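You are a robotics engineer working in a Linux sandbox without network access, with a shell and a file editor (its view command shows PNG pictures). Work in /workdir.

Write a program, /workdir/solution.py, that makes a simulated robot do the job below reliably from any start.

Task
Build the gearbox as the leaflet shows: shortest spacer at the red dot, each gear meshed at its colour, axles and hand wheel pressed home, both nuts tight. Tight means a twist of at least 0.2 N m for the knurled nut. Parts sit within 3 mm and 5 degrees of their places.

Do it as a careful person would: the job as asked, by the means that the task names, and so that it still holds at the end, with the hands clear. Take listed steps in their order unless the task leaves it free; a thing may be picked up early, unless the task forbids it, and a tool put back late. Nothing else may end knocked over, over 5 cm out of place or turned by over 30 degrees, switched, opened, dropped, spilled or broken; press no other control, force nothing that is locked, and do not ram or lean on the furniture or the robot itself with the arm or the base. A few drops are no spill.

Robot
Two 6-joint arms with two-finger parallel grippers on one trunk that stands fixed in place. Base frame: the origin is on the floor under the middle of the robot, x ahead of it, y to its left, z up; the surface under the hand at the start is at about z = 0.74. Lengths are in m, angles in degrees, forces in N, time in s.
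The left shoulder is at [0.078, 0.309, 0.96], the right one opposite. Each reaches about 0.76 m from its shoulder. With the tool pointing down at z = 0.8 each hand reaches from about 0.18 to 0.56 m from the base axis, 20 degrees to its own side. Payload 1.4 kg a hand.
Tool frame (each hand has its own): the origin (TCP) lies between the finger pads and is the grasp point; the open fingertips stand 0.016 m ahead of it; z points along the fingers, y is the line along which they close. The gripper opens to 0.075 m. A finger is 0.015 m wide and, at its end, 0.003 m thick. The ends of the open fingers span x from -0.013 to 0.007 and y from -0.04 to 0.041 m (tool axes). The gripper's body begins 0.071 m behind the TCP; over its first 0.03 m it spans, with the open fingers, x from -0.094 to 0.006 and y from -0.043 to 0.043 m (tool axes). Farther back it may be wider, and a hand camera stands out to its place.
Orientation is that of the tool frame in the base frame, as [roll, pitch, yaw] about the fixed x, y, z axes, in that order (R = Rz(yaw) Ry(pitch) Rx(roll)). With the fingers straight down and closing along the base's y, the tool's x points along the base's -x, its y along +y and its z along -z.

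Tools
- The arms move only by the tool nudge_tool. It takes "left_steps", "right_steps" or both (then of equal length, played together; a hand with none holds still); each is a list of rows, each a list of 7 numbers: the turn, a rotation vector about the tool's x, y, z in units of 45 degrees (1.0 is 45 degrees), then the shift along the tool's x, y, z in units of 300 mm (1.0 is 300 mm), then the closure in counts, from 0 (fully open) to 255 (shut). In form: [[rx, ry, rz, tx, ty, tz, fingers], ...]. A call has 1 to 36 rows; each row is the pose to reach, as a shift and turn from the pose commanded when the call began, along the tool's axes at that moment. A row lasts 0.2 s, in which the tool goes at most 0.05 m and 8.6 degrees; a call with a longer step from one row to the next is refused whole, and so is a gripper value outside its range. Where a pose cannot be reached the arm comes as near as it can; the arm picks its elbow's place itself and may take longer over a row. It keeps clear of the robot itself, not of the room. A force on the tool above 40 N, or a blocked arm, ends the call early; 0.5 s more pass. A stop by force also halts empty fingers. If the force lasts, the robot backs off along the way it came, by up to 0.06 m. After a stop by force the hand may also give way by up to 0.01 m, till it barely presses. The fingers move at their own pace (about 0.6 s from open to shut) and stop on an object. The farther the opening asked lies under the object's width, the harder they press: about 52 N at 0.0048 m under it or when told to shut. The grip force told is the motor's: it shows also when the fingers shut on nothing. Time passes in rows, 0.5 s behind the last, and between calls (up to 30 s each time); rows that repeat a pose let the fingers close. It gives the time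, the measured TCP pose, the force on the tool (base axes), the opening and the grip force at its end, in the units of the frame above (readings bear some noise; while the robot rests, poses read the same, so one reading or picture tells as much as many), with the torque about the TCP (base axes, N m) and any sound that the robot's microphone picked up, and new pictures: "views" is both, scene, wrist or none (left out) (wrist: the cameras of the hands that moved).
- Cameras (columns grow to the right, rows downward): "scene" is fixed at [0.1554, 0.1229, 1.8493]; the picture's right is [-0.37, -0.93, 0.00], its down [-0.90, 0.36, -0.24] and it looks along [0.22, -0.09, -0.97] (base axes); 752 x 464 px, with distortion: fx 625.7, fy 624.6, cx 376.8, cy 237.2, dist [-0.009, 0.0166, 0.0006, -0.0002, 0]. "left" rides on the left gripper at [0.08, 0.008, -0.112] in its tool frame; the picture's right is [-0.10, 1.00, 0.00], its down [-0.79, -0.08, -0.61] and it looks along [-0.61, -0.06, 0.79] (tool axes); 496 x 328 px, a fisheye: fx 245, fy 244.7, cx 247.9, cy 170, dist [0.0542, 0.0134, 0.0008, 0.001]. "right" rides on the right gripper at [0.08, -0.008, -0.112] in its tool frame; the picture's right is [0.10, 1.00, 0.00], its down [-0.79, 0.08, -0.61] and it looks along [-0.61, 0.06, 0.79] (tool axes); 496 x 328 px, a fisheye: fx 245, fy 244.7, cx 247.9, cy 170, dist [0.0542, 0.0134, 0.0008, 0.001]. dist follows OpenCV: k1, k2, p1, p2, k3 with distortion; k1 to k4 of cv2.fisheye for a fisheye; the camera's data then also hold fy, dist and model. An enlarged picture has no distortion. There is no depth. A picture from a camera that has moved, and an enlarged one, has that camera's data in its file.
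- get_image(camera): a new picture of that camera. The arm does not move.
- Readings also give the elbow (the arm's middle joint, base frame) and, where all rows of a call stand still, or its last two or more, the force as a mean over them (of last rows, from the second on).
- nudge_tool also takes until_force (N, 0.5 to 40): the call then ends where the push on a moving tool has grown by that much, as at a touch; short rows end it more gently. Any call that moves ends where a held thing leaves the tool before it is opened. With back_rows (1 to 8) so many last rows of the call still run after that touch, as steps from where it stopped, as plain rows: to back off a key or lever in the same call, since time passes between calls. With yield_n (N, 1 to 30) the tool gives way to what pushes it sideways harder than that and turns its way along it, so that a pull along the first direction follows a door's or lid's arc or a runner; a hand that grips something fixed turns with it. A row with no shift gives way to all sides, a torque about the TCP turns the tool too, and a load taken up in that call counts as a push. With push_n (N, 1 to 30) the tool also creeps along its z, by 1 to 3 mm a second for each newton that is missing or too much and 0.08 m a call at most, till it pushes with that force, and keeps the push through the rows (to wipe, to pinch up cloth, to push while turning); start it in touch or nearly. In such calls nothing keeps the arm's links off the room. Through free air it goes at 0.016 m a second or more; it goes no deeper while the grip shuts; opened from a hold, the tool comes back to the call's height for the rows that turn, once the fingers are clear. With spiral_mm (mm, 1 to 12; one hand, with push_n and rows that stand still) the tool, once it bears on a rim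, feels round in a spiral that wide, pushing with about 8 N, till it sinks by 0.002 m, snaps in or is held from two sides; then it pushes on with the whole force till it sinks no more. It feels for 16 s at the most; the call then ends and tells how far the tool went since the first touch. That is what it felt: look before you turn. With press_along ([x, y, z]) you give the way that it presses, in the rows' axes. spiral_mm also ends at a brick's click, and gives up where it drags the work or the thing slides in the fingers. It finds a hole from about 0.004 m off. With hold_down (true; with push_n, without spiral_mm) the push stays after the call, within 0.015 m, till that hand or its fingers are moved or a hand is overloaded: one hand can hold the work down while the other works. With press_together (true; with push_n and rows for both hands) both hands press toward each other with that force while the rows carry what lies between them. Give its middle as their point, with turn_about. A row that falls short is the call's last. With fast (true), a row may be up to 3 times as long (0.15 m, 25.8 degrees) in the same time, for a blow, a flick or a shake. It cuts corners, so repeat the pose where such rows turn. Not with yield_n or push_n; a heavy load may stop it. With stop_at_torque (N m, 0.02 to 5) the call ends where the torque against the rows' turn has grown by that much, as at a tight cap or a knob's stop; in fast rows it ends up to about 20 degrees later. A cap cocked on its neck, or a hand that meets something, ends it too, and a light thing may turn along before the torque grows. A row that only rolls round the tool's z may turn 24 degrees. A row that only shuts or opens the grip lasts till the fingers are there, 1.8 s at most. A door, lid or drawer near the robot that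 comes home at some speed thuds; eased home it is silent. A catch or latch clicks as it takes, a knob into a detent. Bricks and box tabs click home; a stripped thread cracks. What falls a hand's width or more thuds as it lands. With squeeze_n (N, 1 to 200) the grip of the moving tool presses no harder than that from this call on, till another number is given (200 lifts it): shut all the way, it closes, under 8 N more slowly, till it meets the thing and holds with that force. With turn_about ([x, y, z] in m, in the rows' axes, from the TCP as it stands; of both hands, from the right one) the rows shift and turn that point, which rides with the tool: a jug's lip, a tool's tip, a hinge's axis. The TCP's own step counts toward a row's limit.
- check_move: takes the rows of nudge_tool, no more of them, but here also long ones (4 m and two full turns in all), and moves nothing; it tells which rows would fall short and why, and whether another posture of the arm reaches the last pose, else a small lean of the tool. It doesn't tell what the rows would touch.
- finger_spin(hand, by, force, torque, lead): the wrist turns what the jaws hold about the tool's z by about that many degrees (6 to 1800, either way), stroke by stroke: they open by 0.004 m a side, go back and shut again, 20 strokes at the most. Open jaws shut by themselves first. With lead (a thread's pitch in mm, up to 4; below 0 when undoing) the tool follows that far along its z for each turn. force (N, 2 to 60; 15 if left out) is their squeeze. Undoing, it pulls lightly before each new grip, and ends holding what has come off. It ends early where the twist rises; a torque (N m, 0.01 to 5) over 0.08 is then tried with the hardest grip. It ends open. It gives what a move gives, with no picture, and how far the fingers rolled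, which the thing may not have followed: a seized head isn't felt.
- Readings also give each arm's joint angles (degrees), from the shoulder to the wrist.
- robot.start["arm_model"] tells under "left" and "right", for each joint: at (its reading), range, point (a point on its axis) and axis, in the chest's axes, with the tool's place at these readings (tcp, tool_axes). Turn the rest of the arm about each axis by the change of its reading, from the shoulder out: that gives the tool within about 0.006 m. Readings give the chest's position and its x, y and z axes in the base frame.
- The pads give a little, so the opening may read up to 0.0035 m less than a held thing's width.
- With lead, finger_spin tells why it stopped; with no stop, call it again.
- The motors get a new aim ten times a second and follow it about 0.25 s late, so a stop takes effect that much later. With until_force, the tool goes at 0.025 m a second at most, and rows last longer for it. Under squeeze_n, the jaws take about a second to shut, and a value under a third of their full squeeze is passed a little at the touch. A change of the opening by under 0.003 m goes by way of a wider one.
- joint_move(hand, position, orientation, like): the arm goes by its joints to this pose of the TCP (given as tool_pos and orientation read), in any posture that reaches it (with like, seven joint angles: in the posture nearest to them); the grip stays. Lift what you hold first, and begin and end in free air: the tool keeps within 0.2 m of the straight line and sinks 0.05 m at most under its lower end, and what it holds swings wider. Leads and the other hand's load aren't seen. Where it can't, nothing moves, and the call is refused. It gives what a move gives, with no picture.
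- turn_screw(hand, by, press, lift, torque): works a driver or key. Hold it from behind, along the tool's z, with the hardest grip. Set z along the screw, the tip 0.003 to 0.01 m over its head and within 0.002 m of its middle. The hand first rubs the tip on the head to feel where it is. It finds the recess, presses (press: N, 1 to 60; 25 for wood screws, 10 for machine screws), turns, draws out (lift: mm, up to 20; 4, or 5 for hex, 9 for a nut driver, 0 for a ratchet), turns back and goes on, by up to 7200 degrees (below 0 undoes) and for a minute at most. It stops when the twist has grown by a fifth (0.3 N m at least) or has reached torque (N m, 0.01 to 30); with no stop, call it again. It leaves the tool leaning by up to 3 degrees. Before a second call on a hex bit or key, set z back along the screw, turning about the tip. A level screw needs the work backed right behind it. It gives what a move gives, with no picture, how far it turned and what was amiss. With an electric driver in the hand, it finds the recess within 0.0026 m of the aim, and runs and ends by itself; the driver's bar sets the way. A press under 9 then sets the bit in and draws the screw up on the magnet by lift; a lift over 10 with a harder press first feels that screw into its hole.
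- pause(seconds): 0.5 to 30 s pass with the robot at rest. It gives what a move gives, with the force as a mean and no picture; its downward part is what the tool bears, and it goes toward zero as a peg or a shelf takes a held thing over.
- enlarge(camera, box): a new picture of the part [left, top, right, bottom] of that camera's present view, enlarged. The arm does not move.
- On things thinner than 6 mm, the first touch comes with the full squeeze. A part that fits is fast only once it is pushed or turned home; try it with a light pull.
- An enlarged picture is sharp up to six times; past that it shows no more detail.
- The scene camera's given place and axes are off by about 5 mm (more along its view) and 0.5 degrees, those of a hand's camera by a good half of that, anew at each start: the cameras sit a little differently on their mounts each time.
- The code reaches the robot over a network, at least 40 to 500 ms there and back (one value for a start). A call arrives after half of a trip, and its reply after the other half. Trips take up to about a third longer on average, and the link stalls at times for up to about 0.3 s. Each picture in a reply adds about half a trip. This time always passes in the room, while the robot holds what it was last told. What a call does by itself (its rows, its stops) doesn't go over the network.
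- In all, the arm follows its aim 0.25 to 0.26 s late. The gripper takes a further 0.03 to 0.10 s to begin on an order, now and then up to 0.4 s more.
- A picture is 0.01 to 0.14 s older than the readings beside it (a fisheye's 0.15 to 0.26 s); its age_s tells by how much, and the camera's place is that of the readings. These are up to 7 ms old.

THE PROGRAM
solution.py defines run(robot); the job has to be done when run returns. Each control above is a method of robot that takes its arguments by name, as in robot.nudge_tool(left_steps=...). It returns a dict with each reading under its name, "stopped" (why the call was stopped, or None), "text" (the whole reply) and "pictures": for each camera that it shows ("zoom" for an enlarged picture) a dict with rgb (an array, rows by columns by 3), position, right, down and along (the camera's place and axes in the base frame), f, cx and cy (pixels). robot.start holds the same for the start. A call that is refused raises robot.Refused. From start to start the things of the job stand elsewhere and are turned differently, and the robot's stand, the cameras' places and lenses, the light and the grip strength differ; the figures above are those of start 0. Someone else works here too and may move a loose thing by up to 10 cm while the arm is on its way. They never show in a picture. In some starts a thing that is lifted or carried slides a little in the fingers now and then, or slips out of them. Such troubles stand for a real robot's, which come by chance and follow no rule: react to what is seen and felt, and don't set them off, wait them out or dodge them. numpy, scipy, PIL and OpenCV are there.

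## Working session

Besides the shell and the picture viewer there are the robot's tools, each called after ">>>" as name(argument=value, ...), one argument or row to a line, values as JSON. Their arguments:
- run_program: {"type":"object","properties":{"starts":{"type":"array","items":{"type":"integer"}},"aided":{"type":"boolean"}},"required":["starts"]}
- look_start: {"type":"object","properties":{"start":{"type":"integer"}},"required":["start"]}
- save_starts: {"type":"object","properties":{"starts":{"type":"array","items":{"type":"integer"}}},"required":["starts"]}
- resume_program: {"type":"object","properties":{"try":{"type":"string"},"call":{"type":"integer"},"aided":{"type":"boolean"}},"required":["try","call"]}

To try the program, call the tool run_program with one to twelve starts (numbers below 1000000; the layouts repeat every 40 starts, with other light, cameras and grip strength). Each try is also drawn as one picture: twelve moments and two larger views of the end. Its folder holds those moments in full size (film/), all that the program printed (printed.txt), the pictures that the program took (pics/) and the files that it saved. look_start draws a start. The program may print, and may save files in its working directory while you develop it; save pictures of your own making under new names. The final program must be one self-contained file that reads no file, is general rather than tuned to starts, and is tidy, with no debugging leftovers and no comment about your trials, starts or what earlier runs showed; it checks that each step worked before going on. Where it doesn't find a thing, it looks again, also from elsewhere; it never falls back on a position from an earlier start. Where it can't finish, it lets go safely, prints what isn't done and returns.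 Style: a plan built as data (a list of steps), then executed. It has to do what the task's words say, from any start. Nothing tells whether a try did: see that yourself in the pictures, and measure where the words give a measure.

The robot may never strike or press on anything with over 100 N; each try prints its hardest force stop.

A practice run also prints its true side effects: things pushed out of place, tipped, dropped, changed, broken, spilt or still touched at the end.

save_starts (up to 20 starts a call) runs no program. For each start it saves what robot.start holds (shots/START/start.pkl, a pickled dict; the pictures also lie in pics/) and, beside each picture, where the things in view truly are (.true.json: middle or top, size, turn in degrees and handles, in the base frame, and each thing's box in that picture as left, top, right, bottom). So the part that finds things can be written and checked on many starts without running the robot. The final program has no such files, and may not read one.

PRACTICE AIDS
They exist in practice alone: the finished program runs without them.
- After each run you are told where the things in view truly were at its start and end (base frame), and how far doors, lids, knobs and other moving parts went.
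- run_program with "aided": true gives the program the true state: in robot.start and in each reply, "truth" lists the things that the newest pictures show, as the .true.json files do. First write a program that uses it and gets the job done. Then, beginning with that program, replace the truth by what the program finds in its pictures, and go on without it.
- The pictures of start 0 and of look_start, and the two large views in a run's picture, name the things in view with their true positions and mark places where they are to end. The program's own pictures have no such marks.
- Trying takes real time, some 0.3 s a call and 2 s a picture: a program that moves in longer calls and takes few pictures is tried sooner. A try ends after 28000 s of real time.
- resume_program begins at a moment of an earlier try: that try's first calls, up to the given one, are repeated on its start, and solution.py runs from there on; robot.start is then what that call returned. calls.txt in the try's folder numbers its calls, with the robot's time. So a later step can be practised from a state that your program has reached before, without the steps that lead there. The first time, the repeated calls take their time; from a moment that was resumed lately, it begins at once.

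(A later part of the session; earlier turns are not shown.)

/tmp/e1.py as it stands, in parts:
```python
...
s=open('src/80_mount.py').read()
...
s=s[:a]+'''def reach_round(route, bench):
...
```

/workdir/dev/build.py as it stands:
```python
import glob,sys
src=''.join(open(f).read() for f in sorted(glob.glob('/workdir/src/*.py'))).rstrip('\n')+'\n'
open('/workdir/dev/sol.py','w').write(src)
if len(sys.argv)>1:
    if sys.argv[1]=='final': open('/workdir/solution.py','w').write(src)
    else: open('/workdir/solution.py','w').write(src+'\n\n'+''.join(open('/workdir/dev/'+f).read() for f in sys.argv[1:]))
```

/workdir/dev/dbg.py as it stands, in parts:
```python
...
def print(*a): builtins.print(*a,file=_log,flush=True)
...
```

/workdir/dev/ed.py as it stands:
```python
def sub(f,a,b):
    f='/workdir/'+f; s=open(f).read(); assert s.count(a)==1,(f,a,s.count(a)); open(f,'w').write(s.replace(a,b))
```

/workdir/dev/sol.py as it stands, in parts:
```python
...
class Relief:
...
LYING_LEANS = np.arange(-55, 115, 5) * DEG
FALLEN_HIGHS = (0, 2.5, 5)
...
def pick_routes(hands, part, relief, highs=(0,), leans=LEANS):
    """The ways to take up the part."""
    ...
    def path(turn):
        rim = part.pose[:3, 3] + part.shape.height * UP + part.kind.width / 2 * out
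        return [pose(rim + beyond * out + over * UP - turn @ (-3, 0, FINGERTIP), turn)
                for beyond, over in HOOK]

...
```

```bash
cd /workdir && sed -n '/== step 6/,$p' runs/046_start314/log.txt | cut -c1-220; cat src/65_search.py
```

```text
== step 6 call 270 t 479.4 real 847 36 mm spacer
Looking again, since no 36 mm spacer is to be seen.
Looking again, since no 36 mm spacer is to be seen.
 c341 EXAMINE 36 mm spacer [349.2 86.5 748.0] ('[351.9 86.4 747.1]', 'tilt 90', '') T[356, 84, 737, 756, 90, 143.0]
  c342 CHECK left left hand would fall short: row 2, 3 (row 2: joint 4 at its end (1 is at the shoulder); short by 0.116 m and 157.0 degrees; another posture of the arm reaches t
Stopped, since pick_routes() takes from 3 to 5 positional arguments but 6 were given. Not done: 36 mm spacer, 48 mm spacer, red gear, blue gear, green gear, orange gear, pillar, pillar, bridge, nut, nut, hand wheel
END 344 1071
# ---------------------------------------------------------------- finding things

LEAST_SCORE = {"purple": 0.3, "yellow": 0.35, "orange": 0.35, "green": 0.35, "blue": 0.35,
               "red": 0.35, "teal": 0.3, "brass": 0.4, "black": 0.6, "steel": 0.22}
MAP_STEP = 2.5
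MAP_X, MAP_Y = np.arange(150, 850, MAP_STEP), np.arange(-650, 720, MAP_STEP)


def map_pixels(points):
    return (points[:, 1::-1] - (MAP_Y[0], MAP_X[0])) / MAP_STEP


def bench_map(pictures, height):
    """The bench from above: at each place the middle colour of the seven nearest views."""
    masks, strips = [picture.open_view() for picture in pictures], []
    for xs in np.array_split(MAP_X, 14):
        places = grid(xs, MAP_Y, (height,)).reshape(len(xs), -1, 3)
        colours, distances = [], []
        for picture, mask in zip(pictures, masks):
            pixels = picture.pixels(places)
            colours.append(sample(picture.rgb, pixels) / picture.hand.white.astype(np.float32))
            distances.append(np.where(sample(mask, pixels), norm(places - picture.eye), np.inf))
        nearest = np.argsort(distances, 0)[:7]
        seen = np.isfinite(np.take_along_axis(np.array(distances), nearest, 0))[..., None]
        colours = np.take_along_axis(np.array(colours), nearest[..., None], 0)
        middle = np.maximum(seen.sum(0, keepdims=True) - 1, 0) // 2
        strips.append(np.take_along_axis(np.sort(np.where(seen, colours, 255), 0), middle, 0)[0])
    return np.concatenate(strips)


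def map_blobs(colours, shape, count):
    """Places of the map that look most like a thing of this shape's paint and size."""
    key = paint_key(colours, shape.paint)
    size = np.ptp(shape.corners[:, 1]) / MAP_STEP
    level = cv2.GaussianBlur(key, (0, 0), size / 4) - cv2.GaussianBlur(key, (0, 0), size)
    peaks = np.argwhere(level == cv2.dilate(level, np.ones((int(size), int(size)))))
    peaks = peaks[np.argsort(-level[tuple(peaks.T)])[:count]]
    return np.c_[MAP_X[peaks[:, 0]], MAP_Y[peaks[:, 1]]]


def map_match(colours, shape, yaws, count):
    """The poses on the bench at which the shape's outline shows best in the map."""
    key, edges = cv2.GaussianBlur(paint_key(colours, shape.paint), (0, 0), 2), shape.fixed_edges
    edges = chosen(edges, edges.outline & (edges.points[:, 2] < 50))
    scores, turns, found = np.zeros(key.shape), np.zeros(key.shape), []
    for yaw in yaws:
        kernel = np.zeros((201, 201), np.float32)
        for side in (-1, 1):
            points = (edges.points + 7 * side * edges.outward) @ rot(yaw * UP).T
            np.add.at(kernel, tuple(np.round(points[:, :2].T / MAP_STEP).astype(int) + 100), -side)
        score = cv2.filter2D(key, -1, kernel)
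        scores, turns = np.maximum(scores, score), np.where(score > scores, yaw, turns)
    for _ in range(count):
        i, j = np.unravel_index(scores.argmax(), scores.shape)
        found.append(upright(MAP_X[i], MAP_Y[j], TABLE, turns[i, j]))
        scores[max(0, i - 90):i + 90, max(0, j - 90):j + 90] = -1
    return found


def nearest_views(pictures, points, solids=(), count=6):
    showing = [p for p in pictures if p.shows(points, solids).mean() > 0.7]
    return sorted(showing, key=lambda p: norm(p.eye - points.mean(0)))[:count]


class Bench:
    """Where everything stands."""

    def __init__(self, base):
        self.base = base
        self.trays, self.fixtures, self.parts = [], [], []
        self.bare = None                # a map of where the bench top shows

    def move_base(self, to):
        self.base = to
        for part in self.parts:
            if part.seat is not None:
                part.pose = to @ part.seat

    def seat(self, part, seat):
        part.seat, part.pose, part.fallen = seat, self.base @ seat, False

    def mounted(self, step):
        return next((part for part in self.parts if part.name == step.part and part.seat is not None
                     and abs(part.seat[0, 3] - step.x) < 5), None)

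    def loose(self, name):
        return [part for part in self.parts if part.name == name and part.seat is None]

    def missing(self, name):
        return KINDS[name].count - sum(part.name == name for part in self.parts)

    def solids(self, *without):
        """All that stands on the bench as (pose, solid) pairs, but for these parts and solids."""
        solids = self.fixtures + [(self.base, solid) for solid in BASE.solids]
        solids = [(at, solid) for at, solid in solids if solid not in without]
        for part in self.parts:
            if part not in without:
                solids += [(part.pose, solid) for solid in part.shape.solids]
        return solids

    def standing(self, place, yaw=0.0):
        """The pose of a thing that stands at this place, on a tray or on the bench top."""
        on_tray = any(np.abs(carry(inv(tray), (*place[:2], TABLE))).max() < TRAY_HALF
                      for tray in self.trays)
        return upright(*place[:2], TRAY if on_tray else TABLE, yaw)

    def covered(self, at, *without):
        """Whether another part stands at this place."""
        others = [(part.pose, solid) for part in self.parts if part not in without
                  for solid in part.shape.solids]
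        return hidden(at[:3, 3] + 500 * UP, at[None, :3, 3], others)[0]

    def fills(self, shape, at):
        """Whether the base plate or a known part takes up much of the shape's room there."""
        points = carry(at, 0.8 * shape.corners + 0.2 * shape.middle)
        solids = self.solids(*(solid for _, solid in self.fixtures))
        inside = np.any([solid.holds(carry(inv(own), points)) for own, solid in solids], 0)
        return inside.mean() > 0.25

    def sighting(self, pictures, shape, at, reach):
        """The pose near this one at which the pictures show the shape best, and its score."""
        solids, top = self.solids(), shape.corners[::5] * (1, 1, 0) + shape.height * UP
        views = nearest_views(pictures, carry(at, top), solids)
        if not views:
            return at, 0.0
        at, _ = best_shift(views, shape, at, square(reach, 3), 3.5, solids)
        return best_shift(views, shape, at, square(3, 1), 2.5, solids)

    def free_spots(self, part):
        """Poses on the bare bench top, clear of everything; those near the base plate first."""
        relief, spots, area, yaws = Relief(self.solids(part)), [], square(part.shape.size, 5), (0,)
        if part.shape is BRIDGE:
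            area, yaws = area[np.abs(area[:, 1]) < 30], ALL_YAWS[::3]
        room = MAP_STEP * cv2.distanceTransform(self.bare.astype(np.uint8), cv2.DIST_L2, 3)
        for (i, j), yaw in itertools.product(12 * np.argwhere(room[::12, ::12] > 22), yaws):
            spot = upright(MAP_X[i], MAP_Y[j], TABLE, yaw)
            if sample(room, map_pixels(carry(spot, part.shape.corners))[None]).min() > 22 \
                    and relief.margin(carry(spot, area + 13 * UP)) == MARGINS[-1]:
                spots.append(spot)
        handy = 0.7 * self.base[:3, 3] + 0.3 * part.pose[:3, 3] - (80, 0, 0)
        return sorted(spots, key=lambda spot: norm(spot[:3, 3] - handy))

    def find_base(self, pictures):
        """Finds the base plate anew, with what is mounted on it."""
        last = upright(*self.base[:2, 3], TABLE + PLATE, yaw_of(self.base))
        unknown = BASE.solids + [part for part in self.parts if part.seat is None]

        def fit_near(at, reach):
            self.move_base(at)
            views = nearest_views(pictures, carry(at, BASE_FACE))
            at, _ = best_shift(views, BASE, at, square(reach, 6), 6, self.solids(*unknown))
            self.move_base(at)
            return fit(views, BASE, at, (9, 9, 0, 0, 0, 0.1), (9, 6, 4, 2.5, 1.5),
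                       self.solids(*unknown))
        found = fit_near(last, 0)
        if found.support < 0.75:
            found = best_fit([found] + [fit_near(last @ upright(0, 0, 0, yaw), 120)
                                        for yaw in span(40, 4) * DEG])
        self.move_base(found.pose if found.support > 0.55 else last)

    def find_fixtures(self, pictures, colours):
        """Finds the two trays with their racks, the leaflet, and where the bench top is bare."""
        self.bare = cv2.medianBlur(paint_key(colours, "wood").astype(np.float32), 5) > 0.5
        self.trays = [fit(sorted(pictures, key=lambda p: norm(p.eye - at[:3, 3]))[:10], TRAY_RIM,
                          at, (9, 9, 0, 0, 0, 0.1), (6, 4, 3)).pose
                      for at in map_match(colours, TRAY_RIM, span(20, 2) * DEG, 2)]
        leaflet, = map_match(colours, LEAFLET, span(30, 2) * DEG, 1)
        self.fixtures = [(leaflet, solid) for solid in LEAFLET.solids]
        self.trays.sort(key=lambda at: -at[1, 3])
        for tray, rack in zip(self.trays, (AXLE_RACK, GEAR_RACK)):
            self.fixtures += [(tray, solid) for solid in TRAY_RIM.solids + rack]

    def guesses(self, pictures, colours, shape, count):
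        """Poses at which so many parts of this shape may stand, and some more."""
        if shape is AXLE:
            return [pose(place) for place in carry(self.trays[0], SOCKETS)]
        if shape is BRIDGE:
            colours = bench_map(pictures, TABLE + 22)
            at, = map_match(colours, shape, span(90, 2) * DEG, 1)
            key, hole = paint_key(colours, shape.paint), square(8, 2) + (AXLE_X[3], 0, 0)
            return [min(both_ways(shape, raised(at, 16)),
                        key=lambda way: sample(key, map_pixels(carry(way, hole))[None]).mean())]
        return [self.standing(place) for place in map_blobs(colours, shape, 3 * count + 4)]

    def find_alike(self, pictures, colours, names, least):
        """Shares out the places at which things of one paint show among the parts of that paint."""
        found = [{name: self.sighting(pictures, KINDS[name].shape, at, 15) for name in set(names)}
                 for at in self.guesses(pictures, colours, KINDS[names[0]].shape, len(names))]
        found.sort(key=lambda options: -max(score for _, score in options.values()))
        distinct, taken = [], [part.pose for part in self.parts if part.name in names]
        for options in found:
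            at, _ = max(options.values(), key=lambda option: option[1])
            is_new = all(norm(at[:2, 3] - other[:2, 3]) > 13 for other in taken)
            if is_new and not self.covered(at):
                taken.append(at)
                distinct.append(options)
        scores = np.reshape([options[name][1] for options in distinct for name in names],
                            (-1, len(names)))
        for i, j in zip(*linear_sum_assignment(scores, maximize=True)):
            if scores[i, j] > least:
                self.parts.append(Part(names[j], distinct[i][names[j]][0]))

    def take_stock(self, pictures, held):
        """Finds all parts anew that are not mounted, held or known to have fallen."""
        colours = bench_map(pictures, TRAY + 3)
        self.find_fixtures(pictures, colours)
        self.parts = [part for part in self.parts
                      if part.seat is not None or part.fallen or part in held]
        for paint, least in LEAST_SCORE.items():
            names = [name for name, kind in KINDS.items() if kind.shape.paint == paint
                     for _ in range(self.missing(name))]
            if names:
                self.find_alike(pictures, colours, names, least)
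```

```bash
cd /workdir && cat src/70_room.py; diff state/src038/70_room.py src/70_room.py | grep -n "pick_routes"
```

```text
# ---------------------------------------------------------------- keeping clear

FINGER_SKIN = np.vstack([solid.skin(step) for solid, step in zip(FINGERS[1], (2.5, 4, 5, 6))])
BODY_SKIN = np.vstack([solid.skin(6) for solid in HAND_BODY + [CAMERA_STALK]])
MOTOR_SKIN = WRIST_MOTOR.skin(20)
LIMB_RADIUS = 42.0
MARGINS = (1, 2, 4, 7, 12)


def hand_skin(tool, *widths):
    """Points all over the hand, with its fingers opened to each of these widths."""
    fingers = [(FINGER_SKIN + (0, width / 2, 0)) * (1, side, 1)
               for width in widths for side in (-1, 1)]
    return carry(tool, np.vstack(fingers + [BODY_SKIN]))


def arm_skin(hand, tool):
    """Points on the wrist's motor and on the undersides of the upper arm and the forearm."""
    foot = pose(hand.foot) @ twist(hand.error[ARM_ERROR])
    links = foot @ link_poses(hand.angles_for(tool), np.zeros(3))
    points = [carry(links[3], MOTOR_SKIN)]
    for i in (1, 2):
        line = carry(links[i], np.linspace(JOINT_POINTS[i], JOINT_POINTS[i + 1], 24))
        points += [line + LIMB_RADIUS * (np.sin(a) * links[i][:3, 1] - np.cos(a) * UP)
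                   for a in span(1.2, 0.3)]
    return np.vstack(points)


class Relief:
    """How high things stand on each square millimetre of the bench, widened by each margin."""

    CORNER, SIZE = np.array([140, -700]), np.array([760, 1450])

    def __init__(self, solids, least=TABLE):
        heights = np.zeros(self.SIZE, np.float32)
        for corners in sorted((carry(at, solid.corners) for at, solid in solids),
                              key=lambda corners: corners[:, 2].max()):
            cv2.fillConvexPoly(heights, cv2.convexHull(self.cells(corners)[:, ::-1]),
                               corners[:, 2].max())
        self.heights = np.zeros((*self.SIZE, len(MARGINS)), np.float32)
        for i, margin in enumerate(MARGINS):
            disc = cv2.getStructuringElement(cv2.MORPH_ELLIPSE, (2 * margin + 1,) * 2)
            self.heights[..., i] = cv2.dilate(np.maximum(heights, least), disc)

    def cells(self, points):
        return np.clip(np.round(points[:, :2] - self.CORNER), 0, self.SIZE - 1).astype(np.int32)

    def margin(self, points, low=None):
        """The widest margin by which the points stay clear, or 0. Points near the height `low`
        need it only to the sides."""
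        share = 1 if low is None else ramp(points[:, 2:], low + 8, low + 40)
        heights = self.heights[tuple(self.cells(points).T)]
        clear = points[:, 2:] - share * np.array(MARGINS) > heights
        return max(clear.all(0) * MARGINS)


def clearance(hand, relief, width):
    """A function that gives the margin of the arm and its load for a pose of the tool."""
    load = np.zeros((0, 3)) if hand.holds is None else carry(
        hand.grip, np.vstack([solid.skin(4) for solid in hand.holds.shape.solids]))
    return lambda tool: relief.margin(
        np.vstack([hand_skin(tool, width), arm_skin(hand, tool), carry(tool, load)]))


def drawn_in(hand, tool, reach):
    """The pose, brought within `reach` of the arm's first axis, but well clear of it."""
    out = (tool[:3, 3] - hand.foot) * (1, 1, 0)
    return pose(np.clip(norm(out), 225, reach) * unit(out) - out) @ tool


def paths(hand, goal):
    """Ways from over the tool to over the goal: ever higher, then with the arm drawn in."""
    start = hand.tool
    heights = np.arange(min(start[2, 3], goal[2, 3]), 1060, 8)
    for reach, height in itertools.product((None, 480, 400, 320), heights):
        ends = [in_reach(hand, raised(end, max(0, height - end[2, 3]))) for end in (start, goal)]
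        stops = [ends[0], *(drawn_in(hand, end, reach) for end in ends if reach), ends[1]]
        yield stops[:1] + [tool for leg in zip(stops, stops[1:]) for tool in joint_path(hand, *leg)]


def travel(hand, goal, bench, **options):
    """Lifts the hand over all that is loose, swings it over to the goal, and lowers it there."""
    margin = clearance(hand, Relief(bench.solids(hand.holds), TABLE + PLATE + STUD_TOP),
                       max(hand.width, options.get("opening", 0)))
    for wary, least in itertools.product((True, False), MARGINS[::-2]):
        for path in paths(hand, goal):
            if wary and any(meets_body(hand.angles_for(tool), hand.foot) for tool in path[1:-1]):
                continue
            if all(margin(tool) >= least for tool in path):
                if hand.move(*path, goal, **options):
                    raise Trouble("the arm met something on its way")
                return hand.take_aim()
    raise Trouble("there is no free way for the arm")


def in_reach(hand, tool):
    """The pose, with the tool leant outward by as much as the arm needs to reach it."""
    for lean in np.arange(0, 30, 2) * DEG:
        leant = turned(tool, lean * np.cross(radial(hand.bearing(tool[:3, 3])), UP), tool[:3, 3])
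        if hand.room(leant) > 1.5 * DEG:
            return leant
    return tool


# ---------------------------------------------------------------- choosing a grip

PAD = np.array([-1.0, 0.0, 9.0])        # the point of the tool that a held part's axis runs through
GAP = 4.5                               # between a part and each open finger
LEANS = np.arange(0, 66, 5) * DEG
FALLEN_LEANS = np.arange(-55, 66, 5) * DEG
LYING_LEANS = np.arange(-55, 115, 5) * DEG
FALLEN_HIGHS = (0, 2.5, 5)
ALL_YAWS = np.arange(0, 360, 10) * DEG
DETOUR = 3.0                            # the cost of setting a part down on its way
MARGIN_COST = dict(zip((0,) + MARGINS, (np.inf, 6, 2.5, 0.8, 0.25, 0)))


def holding_pose(kind, at, yaw, lean):
    """Where the tool holds a part; the yaw and the lean count as if the part stood upright."""
    turn = tool_turn(0, lean)
    below = -((FINGERS[1][0].corners - PAD) @ turn[2]).min()
    return spun(at, yaw) @ kind.frame @ pose((kind.tips + below) * UP - turn @ PAD, turn)


def pose_cost(hand, kind, tool, rise, relief, gap=GAP):
    """The higher, the nearer the hand comes to other things and its joints to their ends."""
    room = min(hand.room(tool), hand.room(raised(tool, rise)))
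    if room < 3 * DEG:
        return np.inf
    skin = np.vstack([hand_skin(tool, kind.width, kind.width + 2 * gap), arm_skin(hand, tool)])
    return MARGIN_COST[relief.margin(skin, skin[:, 2].min())] + ramp(room, 15 * DEG, 0) \
        + 0.1 * hand.angles_for(tool)[5] ** 2 + 5 * hand.dislike(tool)


def grip_yaws(part):
    """The ways the tool may face to hold the part."""
    if part.shape is BRIDGE:
        return yaw_of(part.pose) + np.array([0, np.pi])
    if PINION_TEETH in getattr(part.shape, "teeth", ()):
        return yaw_of(part.pose) + np.arange(15, 360, 30) * DEG
    return ALL_YAWS


def best_hold(hand, part, at, yaws, lean, rise, relief, gap=GAP):
    """The cost and the yaw of the best way to hold the part at this pose and lift it by `rise`."""
    kind = part.kind
    return min((pose_cost(hand, kind, holding_pose(kind, at, yaw, lean), rise, relief, gap), yaw)
               for yaw in yaws)


# How a part is carried: the tool's lean and its yaws at both ends, how far over its end place the
# part is let go, and how much higher than usual it is held.
Route = namedtuple("Route", "cost hand part lean pick_yaw place_yaw drop high")
NO_ROUTE = Route(np.inf, *[None] * 7)


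def cheapest(routes):
    return min(routes, key=lambda route: route.cost, default=NO_ROUTE)


def pick_routes(hands, part, relief, highs=(0,), leans=LEANS):
    """The ways to take up the part."""
    liked = 20 * DEG * (part.shape is AXLE) - tilt_of(part.pose) / 2
    yaws = grip_yaws(part)
    choices = yaws[:, None] if part.shape is BRIDGE else [yaws]
    for hand, lean, high, some in itertools.product(hands, leans, highs, choices):
        cost, yaw = best_hold(hand, part, raised(part.pose, high), some, lean, 30, relief)
        cost += abs(lean - liked) / (25 * DEG) + min(high / 6, 1)
        if cost < np.inf:
            yield Route(cost, hand, part, lean, yaw, None, 0, high)


def place_route(route, at, rise, relief, drops=(0,)):
    """The route, completed by the best way to lower its part to this pose from `rise` over it."""
    part, yaws, routes = route.part, ALL_YAWS, []
    held = raised(at, route.high * np.cos(tilt_of(at) - tilt_of(part.rest)))
    if part.shape is BRIDGE:
        yaws = [yaw_of(at) + np.pi * round((route.pick_yaw - yaw_of(part.rest)) / np.pi)]
    for drop in drops:
        cost, yaw = best_hold(route.hand, part, raised(held, drop), yaws, route.lean, rise - drop,
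                              relief, 2.5)
        routes.append(route._replace(cost=route.cost + cost + drop / 12, place_yaw=yaw, drop=drop))
    return cheapest(routes)


def mount_route(route, step, bench, relief):
    """Where the fingers find no room, a plain tube may be let slide down the rest of its rod.
    A long part is not mounted from a grip in which the camera sees it end on."""
    shape, lean = route.part.shape, route.lean / DEG
    if (shape.is_long and -48 < lean < -18) or (shape is BRIDGE and lean > 47):
        return NO_ROUTE
    is_tube = step.action == "slide" and isinstance(shape, Round)
    seat, rise = bench.base @ upright(step.x, 0, step.level), step.entry + 10 - step.level
    return place_route(route, seat, rise, relief, (0, 8, 16, 24, 32) if is_tube else (0,))


def lying(part, spot, yaw):
    """A part on its side. One that was upside down leans toward its foot, to topple onto it."""
    turn = rot((112 if part.is_overturned else 90) * DEG * radial(yaw))
    at = spot @ pose(turn=turn) @ pose(-part.shape.middle)
    return raised(at, spot[2, 3] - carry(at, part.shape.corners)[:, 2].min())


# A plan leads a part to its seat, or to a pose on the bench from which it can be taken up better.
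Plan = namedtuple("Plan", "cost route spot")
NO_PLAN = Plan(np.inf, NO_ROUTE, None)


def plan_upright(hands, part, step, bench):
    """The best way to the part's seat, straight or by way of a free spot where it is stood."""
    relief, at_top = Relief(bench.solids(part)), part.shape.height - part.kind.tips - 5
    is_bridge = part.shape is BRIDGE

    def picks(part, highs=(0,), leans=LEANS):
        return sorted(pick_routes(hands, part, relief, highs, leans), key=lambda route: route.cost)

    def onward(routes):
        return cheapest(mount_route(route, step, bench, relief) for route in routes)

    if part.fallen:
        firsts = picks(part, (0, at_top / 2, at_top) if is_bridge else FALLEN_HIGHS, FALLEN_LEANS)
    else:
        firsts = picks(part)
    direct, firsts = onward(firsts), firsts[:6]
    plans = [Plan(direct.cost, direct, None)]
    if direct.cost < DETOUR + 2 or part.shape is AXLE:
        return plans[0]
    if not part.fallen:
        firsts += picks(part, [at_top])[:4] + picks(part, leans=-LEANS[1:9])[:4]
    for spot in bench.free_spots(part)[:24]:
        first = cheapest(place_route(route, spot, 30, relief) for route in firsts)
        if first.cost < np.inf:
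            second = onward(picks(Part(part.name, spot, part.kind), [at_top * is_bridge]))
            plans.append(Plan(first.cost + DETOUR + second.cost, first, spot))
        if sum(plan.cost < np.inf for plan in plans) > 3:
            break
    return cheapest(plans)


def end_for_end(shape):
    return pose(2 * shape.middle, TOOL_DOWN)


def plan_lying(hands, part, step, bench):
    """The best way to lay a part on its side so that the next grip can stand it up."""
    relief, plans = Relief(bench.solids(part)), [NO_PLAN]
    picks = list(pick_routes(hands, part, part.pose, relief, FALLEN_HIGHS, LYING_LEANS))
    picks = [min(picks, key=lambda route: route.cost + way * route.lean)
             for way in (-12, 0, 12) if picks]
    for spot, yaw in itertools.product(bench.free_spots(part)[:48:4], ALL_YAWS[::3]):
        at = lying(part, spot, yaw)
        first = cheapest(place_route(route, at, 30, relief, (0, 6)) for route in picks)
        if first.cost < np.inf:
            laid = Part(part.name, at @ end_for_end(part.shape) if part.is_overturned else at)
            seconds = pick_routes(hands, laid, relief, [5],
                                  np.array([-50, 55] if part.shape is AXLE else [-45]) * DEG)
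            if part.shape is AXLE:
                seconds = (mount_route(route, step, bench, relief) for route in seconds)
            plans.append(Plan(first.cost + 2 * DETOUR + cheapest(seconds).cost, first, at))
    return cheapest(plans)


def ways_to_take(part):
    """Planners, each with a kind of grip; the usual one first."""
    shape, usual = part.shape, (OVERTURNED if part.is_overturned else KINDS)[part.name]
    if not part.is_overturned:
        yield plan_upright, usual
    if shape is BRIDGE:
        for along in (15, -15, 30, -30):
            yield plan_upright, usual._replace(frame=pose((along, 0, 0)))
    elif part.is_overturned or tilt_of(part.pose) > 30 * DEG:
        yield plan_lying, usual
        endwise = Kind(shape, 1, shape.height, 0, pose(shape.middle, rot((np.pi / 2, 0, 0))))
        for tips in (38, 50, 72) if shape is AXLE else (-5, -1):
            yield plan_lying, (usual if shape is AXLE else endwise)._replace(tips=tips)


def best_plan(hands, part, step, bench):
    """The cheapest plan. The part is left with that plan's kind of grip, and a lying tube with
    that end for its top which the plan turns up."""
    ends, options = [(part.pose, part.rest)], []
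    if tilt_of(part.pose) > 50 * DEG and part.name not in OVERTURNED:
        ends.append((part.pose @ end_for_end(part.shape), part.rest @ end_for_end(part.shape)))
    for rank, (planner, part.kind) in enumerate(list(ways_to_take(part))):
        for part.pose, part.rest in ends:
            plan = planner(hands, part, step, bench)
            options.append((plan.cost + rank / 2, plan, part.kind, part.pose, part.rest))
        cost, plan, part.kind, part.pose, part.rest = min(options, key=lambda option: option[0])
        if cost < (4 if part.shape is BRIDGE else 4 * DETOUR):
            break
    return plan


31:< def pick_routes(hands, part, at, relief, highs=(0,), leans=LEANS):
36:> def pick_routes(hands, part, relief, highs=(0,), leans=LEANS):
58:<     picks = list(pick_routes(hands, part, part.pose, relief, **ways))
64:>         return sorted(pick_routes(hands, part, relief, highs, leans), key=lambda route: route.cost)
78:<             picks += pick_routes(hands, part, part.pose, relief, [at_top])
83:<                 second = onward(pick_routes(hands, part, spot, relief))
98:<             seconds = pick_routes(hands, laid, laid.pose, relief, [5],
100:>             seconds = pick_routes(hands, laid, relief, [5],
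```

```bash
cd /workdir && python3 - <<'E'
import sys; sys.path.insert(0,'dev')
from ed import sub
sub('src/70_room.py','pick_routes(hands, part, part.pose, relief, FALLEN_HIGHS, LYING_LEANS)','pick_routes(hands, part, relief, FALLEN_HIGHS, LYING_LEANS)')
E
python3 dev/build.py; cat > dev/static.py <<'E'
"""argument counts, undefined globals, unknown attributes"""
import ast,inspect,sys,builtins,dis,types; sys.path.insert(0,'/workdir/dev')
import sol
src=open('/workdir/dev/sol.py').read(); tree=ast.parse(src); G=vars(sol)
meths={}
for c in G.values():
    if isinstance(c,type) and c.__module__=='sol':
        for k,v in vars(c).items():
            if callable(v) and not k.startswith('_'): meths.setdefault(k,[]).append(v)
for n in ast.walk(tree):
    if isinstance(n,ast.Call):
        star=any(isinstance(a,ast.Starred) for a in n.args); kw={k.arg:0 for k in n.keywords if k.arg}; na=[0]*sum(not isinstance(a,ast.Starred) for a in n.args)
        if isinstance(n.func,ast.Name) and getattr(G.get(n.func.id),'__module__','')=='sol': c=[(G[n.func.id],na)]
        elif isinstance(n.func,ast.Attribute) and n.func.attr in meths: c=[(m,[0]+na) for m in meths[n.func.attr]]
        else: continue
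        ok=0
        for f,a in c:
            try: s=inspect.signature(f); (s.bind_partial if star else s.bind)(*a,**kw); ok=1
            except TypeError as e: err=e
        if not ok: print(n.lineno,ast.unparse(n)[:90],err)
def walk(c):
    for i in dis.get_instructions(c):
        if i.opname=='LOAD_GLOBAL' and i.argval not in G and not hasattr(builtins,i.argval): print('undefined',c.co_name,i.argval)
    for k in c.co_consts:
        if isinstance(k,types.CodeType): walk(k)
walk(compile(src,'s','exec'))
import numpy as np
known=set(meths)|{n.attr for n in ast.walk(tree) if isinstance(n,ast.Attribute) and isinstance(n.ctx,ast.Store)}
for o in list(G.values())+[np.zeros(1),[],'',{},np.linalg,np.random,np.random.default_rng(),np.add]: known|=set(dir(o))
print('unknown attrs',{n.attr for n in ast.walk(tree) if isinstance(n,ast.Attribute)}-known)
E
python3 dev/static.py; python3 dev/unused.py; for f in src/*.py; do diff state/src038/$(basename $f) $f; done | grep '^[<>]' | cut -c1-110 | head -330
```

```text
unused local all_edges ['eye']
no doc: ['run', 'note', 'all_edges', 'rated', 'mount', 'screw', 'carry_out', 'fit_near']
> TRAY_HALF = 123.0               # from a tray's middle to its rim
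> class Impasse(Exception):
>     """The job cannot go on without force."""
> 
> 
> 
> 
> def stepped(start, end, step):
>     """Poses on the straight way from one to the other, at most `step` mm and 7 degrees apart."""
>     way = untwist(inv(start) @ end)
>     count = 1 + int(max(norm(way[:3]) / step, norm(way[3:]) / min(7 * DEG, step * DEG)))
>     return [start @ twist(way * (i + 1) / count) for i in range(count)]
< SHOULDER_RADIUS = 90.0                  # how far a hand has to keep from its arm's first axis
> SHOULDER_RADIUS = 90.0                  # how far a hand has to keep from each arm's first axis
> def meets_body(angles, foot):
>     corners = carry(forward(angles, foot), HAND_CORNERS)
>     at_deck = (corners[:, 0] < DECK_FRONT) & (corners[:, 2] < DECK_TOP)
>     return (at_deck | (norm(np.abs(corners[:, :2]) - np.abs(foot[:2])) < SHOULDER_RADIUS)).any()
> 
> 
<         corners = carry(forward(angles, self.foot), HAND_CORNERS)
<         clear = ((corners[:, 0] > DECK_FRONT) | (corners[:, 2] > DECK_TOP)) \
<             & (norm(corners[:, :2] - self.foot[:2]) > SHOULDER_RADIUS)
<         return joint_room(angles) if clear.all() else 0.0
>         return 0.0 if meets_body(angles, self.foot) else joint_room(angles)
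<         return sum(ramp(norm(rotvec(way)), 30 * DEG, 0) for way in near)
>         return sum(max(0.2, 1 - norm(rotvec(way)) / (30 * DEG)) for way in near)
<         for first in range(0, len(aims), 36):
<             chunk = aims[first:first + 36]
>         while aims:
>             aims = stepped(self.aim, aims[0], 45) + aims[1:]
>             chunk, aims = aims[:36], aims[36:]
<         aims, last = [], self.aim
>         aims = [self.aim]
<             way = untwist(inv(last) @ self.reading_for(tool))
<             count = 1 + int(max(norm(way[:3]) / step, norm(way[3:]) / min(7 * DEG, step * DEG)))
<             aims += [last @ twist(way * (i + 1) / count) for i in range(count)]
<             last = aims[-1]
<         return self.send(aims + aims[-1:] * (step > 5), opening, **options)
>             aims += stepped(aims[-1], self.reading_for(tool), step)
>         return self.send(aims[1:] + aims[-1:] * (step > 5), opening, **options)
<         on_tray = any(np.abs(carry(inv(tray), (*place[:2], TABLE))).max() < 122
>         on_tray = any(np.abs(carry(inv(tray), (*place[:2], TABLE))).max() < TRAY_HALF
<         relief, spots = Relief(self.solids(part)), []
>         relief, spots, area, yaws = Relief(self.solids(part)), [], square(part.shape.size, 5), (0,)
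>         if part.shape is BRIDGE:
>             area, yaws = area[np.abs(area[:, 1]) < 30], ALL_YAWS[::3]
<         for i, j in 12 * np.argwhere(room[::12, ::12] > part.shape.radius + 22):
<             spot = upright(MAP_X[i], MAP_Y[j], TABLE)
<             if relief.margin(carry(spot, square(part.shape.size, 5) + 13 * UP)) == MARGINS[-1]:
>         for (i, j), yaw in itertools.product(12 * np.argwhere(room[::12, ::12] > 22), yaws):
>             spot = upright(MAP_X[i], MAP_Y[j], TABLE, yaw)
>             if sample(room, map_pixels(carry(spot, part.shape.corners))[None]).min() > 22 \
>                     and relief.margin(carry(spot, area + 13 * UP)) == MARGINS[-1]:
<     """The pose, brought within `reach` of the arm's first axis."""
>     """The pose, brought within `reach` of the arm's first axis, but well clear of it."""
<     return pose(min(0, reach - norm(out)) * unit(out)) @ tool
>     return pose(np.clip(norm(out), 225, reach) * unit(out) - out) @ tool
<     for least in MARGINS[::-2]:
>     for wary, least in itertools.product((True, False), MARGINS[::-2]):
>             if wary and any(meets_body(hand.angles_for(tool), hand.foot) for tool in path[1:-1]):
>                 continue
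< def grip_yaws(part, at):
<     """The ways the tool may face to hold the part at this pose."""
> def grip_yaws(part):
>     """The ways the tool may face to hold the part."""
<         return yaw_of(at) + np.array([0, np.pi])
>         return yaw_of(part.pose) + np.array([0, np.pi])
<         return yaw_of(at) + np.arange(15, 360, 30) * DEG
>         return yaw_of(part.pose) + np.arange(15, 360, 30) * DEG
< def pick_routes(hands, part, at, relief, highs=(0,), leans=LEANS):
<     """The ways to take up the part at this pose."""
<     liked = 20 * DEG * (part.shape is AXLE) - tilt_of(at) / 2
<     yaws = grip_yaws(part, at)
> def pick_routes(hands, part, relief, highs=(0,), leans=LEANS):
>     """The ways to take up the part."""
>     liked = 20 * DEG * (part.shape is AXLE) - tilt_of(part.pose) / 2
>     yaws = grip_yaws(part)
<         cost, yaw = best_hold(hand, part, raised(at, high), some, lean, 30, relief)
>         cost, yaw = best_hold(hand, part, raised(part.pose, high), some, lean, 30, relief)
<     if route.part.shape.is_long and -48 * DEG < route.lean < -18 * DEG:
>     shape, lean = route.part.shape, route.lean / DEG
>     if (shape.is_long and -48 < lean < -18) or (shape is BRIDGE and lean > 47):
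<     is_tube = step.action == "slide" and isinstance(route.part.shape, Round)
>     is_tube = step.action == "slide" and isinstance(shape, Round)
<     relief = Relief(bench.solids(part))
<     ways = {}
<     if part.fallen:
<         ways = dict(leans=FALLEN_LEANS, highs=(0, 4, 8) if part.shape is BRIDGE else FALLEN_HIGHS)
<     picks = list(pick_routes(hands, part, part.pose, relief, **ways))
>     relief, at_top = Relief(bench.solids(part)), part.shape.height - part.kind.tips - 5
>     is_bridge = part.shape is BRIDGE
> 
>     def picks(part, highs=(0,), leans=LEANS):
>         return sorted(pick_routes(hands, part, relief, highs, leans), key=lambda route: route.cost)
<     direct = onward(picks)
> 
>     if part.fallen:
>         firsts = picks(part, (0, at_top / 2, at_top) if is_bridge else FALLEN_HIGHS, FALLEN_LEANS)
>     else:
>         firsts = picks(part)
>     direct, firsts = onward(firsts), firsts[:6]
<     if direct.cost > DETOUR + 2 and part.shape not in (AXLE, BRIDGE):
<         if not part.fallen:
<             at_top = part.shape.height - part.kind.tips - 5
<             picks += pick_routes(hands, part, part.pose, relief, [at_top])
<         picks.sort(key=lambda route: route.cost)
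<         for spot in bench.free_spots(part)[:12]:
<             first = cheapest(place_route(route, spot, 30, relief) for route in picks[:6])
<             if first.cost < np.inf and len(plans) < 4:
<                 second = onward(pick_routes(hands, part, spot, relief))
<                 plans.append(Plan(first.cost + DETOUR + second.cost, first, spot))
>     if direct.cost < DETOUR + 2 or part.shape is AXLE:
>         return plans[0]
>     if not part.fallen:
>         firsts += picks(part, [at_top])[:4] + picks(part, leans=-LEANS[1:9])[:4]
>     for spot in bench.free_spots(part)[:24]:
>         first = cheapest(place_route(route, spot, 30, relief) for route in firsts)
>         if first.cost < np.inf:
>             second = onward(picks(Part(part.name, spot, part.kind), [at_top * is_bridge]))
>             plans.append(Plan(first.cost + DETOUR + second.cost, first, spot))
>         if sum(plan.cost < np.inf for plan in plans) > 3:
>             break
<     picks = list(pick_routes(hands, part, part.pose, relief, FALLEN_HIGHS, LYING_LEANS))
>     picks = list(pick_routes(hands, part, relief, FALLEN_HIGHS, LYING_LEANS))
<             seconds = pick_routes(hands, laid, laid.pose, relief, [5],
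>             seconds = pick_routes(hands, laid, relief, [5],
<     """Finds a loose part within `reach` of where it was seen last."""
>     """Tells whether a loose part shows within `reach` of where it was, and notes its pose."""
<     if found.support < 0.4:
>     if found.support > 0.4:
>         part.pose = found.pose
>     return found.support > 0.4
> 
> 
> def find_loose(hand, part, bench):
>     if not see_loose(hand, part, bench, 14):
<     part.pose = found.pose
< def hold(route, at, yaw):
<     """Where the tool holds the route's part at this pose, facing most nearly toward `yaw`."""
<     yaws = grip_yaws(route.part, at)
<     nearest = yaws[np.abs(wrap(yaws - yaw)).argmin()]
<     return holding_pose(route.part.kind, raised(at, route.high), nearest, route.lean)
> def hold(route, height=0.0):
>     """Where the tool takes hold of the route's part as that stands now, or a pose over it."""
>     part, yaws = route.part, grip_yaws(route.part)
>     nearest = yaws[np.abs(wrap(yaws - route.pick_yaw)).argmin()]
>     return holding_pose(part.kind, raised(part.pose, route.high + height), nearest, route.lean)
< def pick(route, bench):
<     """Looks at the route's part from near by, steers the fingers round it, and lifts it."""
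<     hand, part, kind = route.hand, route.part, route.part.kind
> def release(hand, tool):
>     """Lowers the tool to this pose, lets its part go there, and lifts the fingers clear."""
>     part = hand.holds
>     hand.move(raised(tool, -2), step=2)
>     part.pose = part.rest = tool @ hand.grip
>     hand.fingers(part.kind.width + 2 * GAP)
>     hand.holds = None
>     hand.move(raised(tool, headroom(part, tool) + 8), step=4)
<     def tool(height=0.0):
<         return raised(hold(route, part.pose, route.pick_yaw), height)
<     over, relief = headroom(part, tool()), Relief(bench.solids(part))
<     lookout = max((in_reach(hand, tool(over + more)) for more in range(20, 100, 8)),
<                   key=lambda at: min(relief.margin(hand_skin(at, kind.width + 20)), 7))
<     travel(hand, lookout, bench, opening=kind.width + 20)
<     see_loose(hand, part, bench, 14)
<     hand.move(tool(over + 5), tool(), step=4, opening=kind.width + 2 * GAP)
<     for allowed in (2.2, 2.2, 2.5, 3, 3.5):
<         see_loose(hand, part, bench, 4)
<         miss = tool()[:3, 3] - hand.tool[:3, 3]
<         if not allowed < norm(miss) < 20:
> def reach_round(route, bench):
>     """Looks at the route's part from near by, and steers the open fingers round it. If it does not
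>     show from down there, another look from above tells whether it is gone or only hidden."""
>     hand, part, width = route.hand, route.part, route.part.kind.width
>     over, relief = headroom(part, hold(route)), Relief(bench.solids(part))
>     lookout = max((in_reach(hand, hold(route, over + more)) for more in range(20, 100, 8)),
>                   key=lambda at: min(relief.margin(hand_skin(at, width + 20)), 7))
>     travel(hand, lookout, bench, opening=width + 20)
>     for is_hidden in (False, True):
>         find_loose(hand, part, bench)
>         hand.move(hold(route, over + 5), hold(route), step=4, opening=width + 2 * GAP)
>         if is_hidden or see_loose(hand, part, bench, 4):
<         hand.send([pose(0.7 * miss) @ hand.aim])
<     if norm(miss) > allowed:
<         hand.baulked.append(tool())
<         raise Trouble(f"the fingers do not get round the {part.name}")
>         hand.move(hold(route, over + 5), lookout, step=4)
>     for allowed in (2.2, 2.2, 2.5, 3, 3.5):
>         miss = (hold(route) - hand.tool)[:3, 3]
>         if norm(miss) < allowed:
>             return
>         if norm(miss) < 20:
>             hand.send([pose(0.7 * miss) @ hand.aim])
>             see_loose(hand, part, bench, 4)
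>     hand.baulked.append(hold(route))
>     raise Trouble(f"the fingers do not get round the {part.name}")
> 
> 
> def lifts_tray(hand, bench):
>     """Whether the part in the hand comes from a tray's rim, and weighs as if the tray hung on."""
>     part = hand.holds
>     off = [np.abs(carry(inv(tray), part.rest[:3, 3])).max() - TRAY_HALF for tray in bench.trays]
>     if np.abs(off).min() > part.kind.width / 2:
>         return False
>     hand.send([hand.aim] * 5)
>     return hand.force[2] < -3.8
> 
> 
> def pick(route, bench):
>     """Takes the route's part and lifts it a little."""
>     hand, part = route.hand, route.part
>     reach_round(route, bench)
<         hand.send([raised(hand.aim, min(miss[2], 0) - 2.5)] * 2)
>         hand.send([raised(hand.aim, min((hold(route) - hand.tool)[2, 3], 0) - 2.5)] * 2)
<     hand.move(tool(30), step=5)
>     hand.move(hold(route, 30), step=5)
>     if lifts_tray(hand, bench):
>         release(hand, part.rest @ inv(hand.grip))
>         raise Impasse(f"the {part.name} is wedged on the rim of its tray")
<     hand, part, kind = route.hand, route.part, route.part.kind
>     hand, kind = route.hand, route.part.kind
<     hand.move(tool(-2), step=2)
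<     part.pose = part.rest = tool(0) @ hand.grip
<     hand.fingers(kind.width + 2 * GAP)
<     hand.holds = None
<     hand.move(tool(headroom(part, tool(0)) + 8), step=4)
>     release(hand, tool(0))
<     see_loose(hand, part, bench, 14)
>     find_loose(hand, part, bench)
<             ends = [hold(route, route.part.pose, route.pick_yaw),
<                     holding_pose(route.part.kind, raised(goal, route.high + route.drop),
<                                  route.place_yaw, route.lean)]
>             end = holding_pose(route.part.kind, raised(goal, route.high + route.drop),
>                                route.place_yaw, route.lean)
<             if route.hand.reaches(ends, route.part.kind.width + 2 * GAP):
>             if route.hand.reaches([hold(route), end], route.part.kind.width + 2 * GAP):
<             self.part.fallen = False
>             self.part.fallen = self.part.shape is BRIDGE        # off its rack, it lies flat
<         route = cheapest(pick_routes(self.hands, part, part.pose, Relief(bench.solids(part))))
>         route = cheapest(pick_routes(self.hands, part, Relief(bench.solids(part))))
<         travel(route.hand, raised(hold(route, part.pose, route.pick_yaw), 30), bench,
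<                opening=part.kind.width + 2 * GAP)
>         travel(route.hand, hold(route, 30), bench, opening=part.kind.width + 2 * GAP)
<         route.hand.move(hold(route, part.pose, route.pick_yaw), step=4)
>         route.hand.move(hold(route), step=4)Traceback (most recent call last):
  File "/workdir/dev/static.py", line 18, in <module>
    try: s=inspect.signature(f); (s.bind_partial if star else s.bind)(*a,**kw); ok=1
           ~~~~~~~~~~~~~~~~~^^^
    return Signature.from_callable(obj, follow_wrapped=follow_wrapped,
           ~~~~~~~~~~~~~~~~~~~~~~~^^^^^^^^^^^^^^^^^^^^^^^^^^^^^^^^^^^^
                                   globals=globals, locals=locals, eval_str=eval_str)
                                   ^^^^^^^^^^^^^^^^^^^^^^^^^^^^^^^^^^^^^^^^^^^^^^^^^^
    return _signature_from_callable(obj, sigcls=cls,
                                    follow_wrapper_chains=follow_wrapped,
                                    globals=globals, locals=locals, eval_str=eval_str)
    raise ValueError(
        'no signature found for builtin type {!r}'.format(obj))
ValueError: no signature found for builtin type <class 'sol.Trouble'>
```

```bash
cd /workdir && grep -n "pick_routes(" src/*.py && sed -i 's/            except TypeError as e: err=e/            except TypeError as e: err=e\n            except ValueError: ok=1/' dev/static.py && python3 dev/build.py && python3 dev/static.py; ls runs/046_start314 | grep -v '^v' | tr '\n' ' '; ls dev
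```

```text
src/70_room.py:161:def pick_routes(hands, part, relief, highs=(0,), leans=LEANS):
src/70_room.py:215:        return sorted(pick_routes(hands, part, relief, highs, leans), key=lambda route: route.cost)
src/70_room.py:247:    picks = list(pick_routes(hands, part, relief, FALLEN_HIGHS, LYING_LEANS))
src/70_room.py:255:            seconds = pick_routes(hands, laid, relief, [5],
src/90_job.py:130:        route = cheapest(pick_routes(self.hands, part, Relief(bench.solids(part))))
1000 self.base_pose(self.state) too many positional arguments
715 np.linalg.solve(information + prior, rows.T @ (weights * misses) - prior @ state) too many positional arguments
1042 np.linalg.solve(information, pull) too many positional arguments
1016 self.base_pose(state) too many positional arguments
unknown attrs {'simplices', 'Refused', 'equations'}
calls.pkl calls.txt ck0.pkl ck1.pkl ck2.pkl ck3.pkl ck4.pkl ck5.pkl ck6.pkl cke341.pkl ex341.jpg ex341.pkl film film.png locate.pkl log.txt pics printed.txt solution.py __pycache__
bropts.py
build.py
calls.py
cases.py
ck.py
cl.py
dbg.py
dc.py
drops.py
ed.py
em0.py
em1.py
em2.py
em3.py
em4.py
exm.py
fake.py
fing0.py
ga.py
gb.py
gd.py
geo.py
lib0.py
mkcases.py
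mkstate.py
mv.py
nuts.py
opts.py
picplay.py
plans.py
pnp.pkl
pnp0.py
poses.py
rec.py
replay.py
selfc.py
show.py
showl.py
sl.py
slip.py
sm.py
sol.py
sol026.py
sol027.py
sol034.py
st.py
static.py
t_base.py
t_ex.py
t_fall.py
t_grip.py
t_loc.py
t_look.py
t_plan.py
t_seat.py
t_shape.py
t_size.py
t_stock.py
t_stray.py
t_tray.py
taps.py
tl.py
tp.py
trk.py
truth.py
unused.py
viz.py
x_all.py
x_axle.py
x_close.py
x_drop.py
x_far.py
x_full.py
x_jam.py
x_jam2.py
x_jam3.py
x_joint.py
x_lib.py
x_probe.py
x_rep.py
x_self.py
x_slip.py
x_sp.py
x_survey.py
x_t.py
x_touch.py
```

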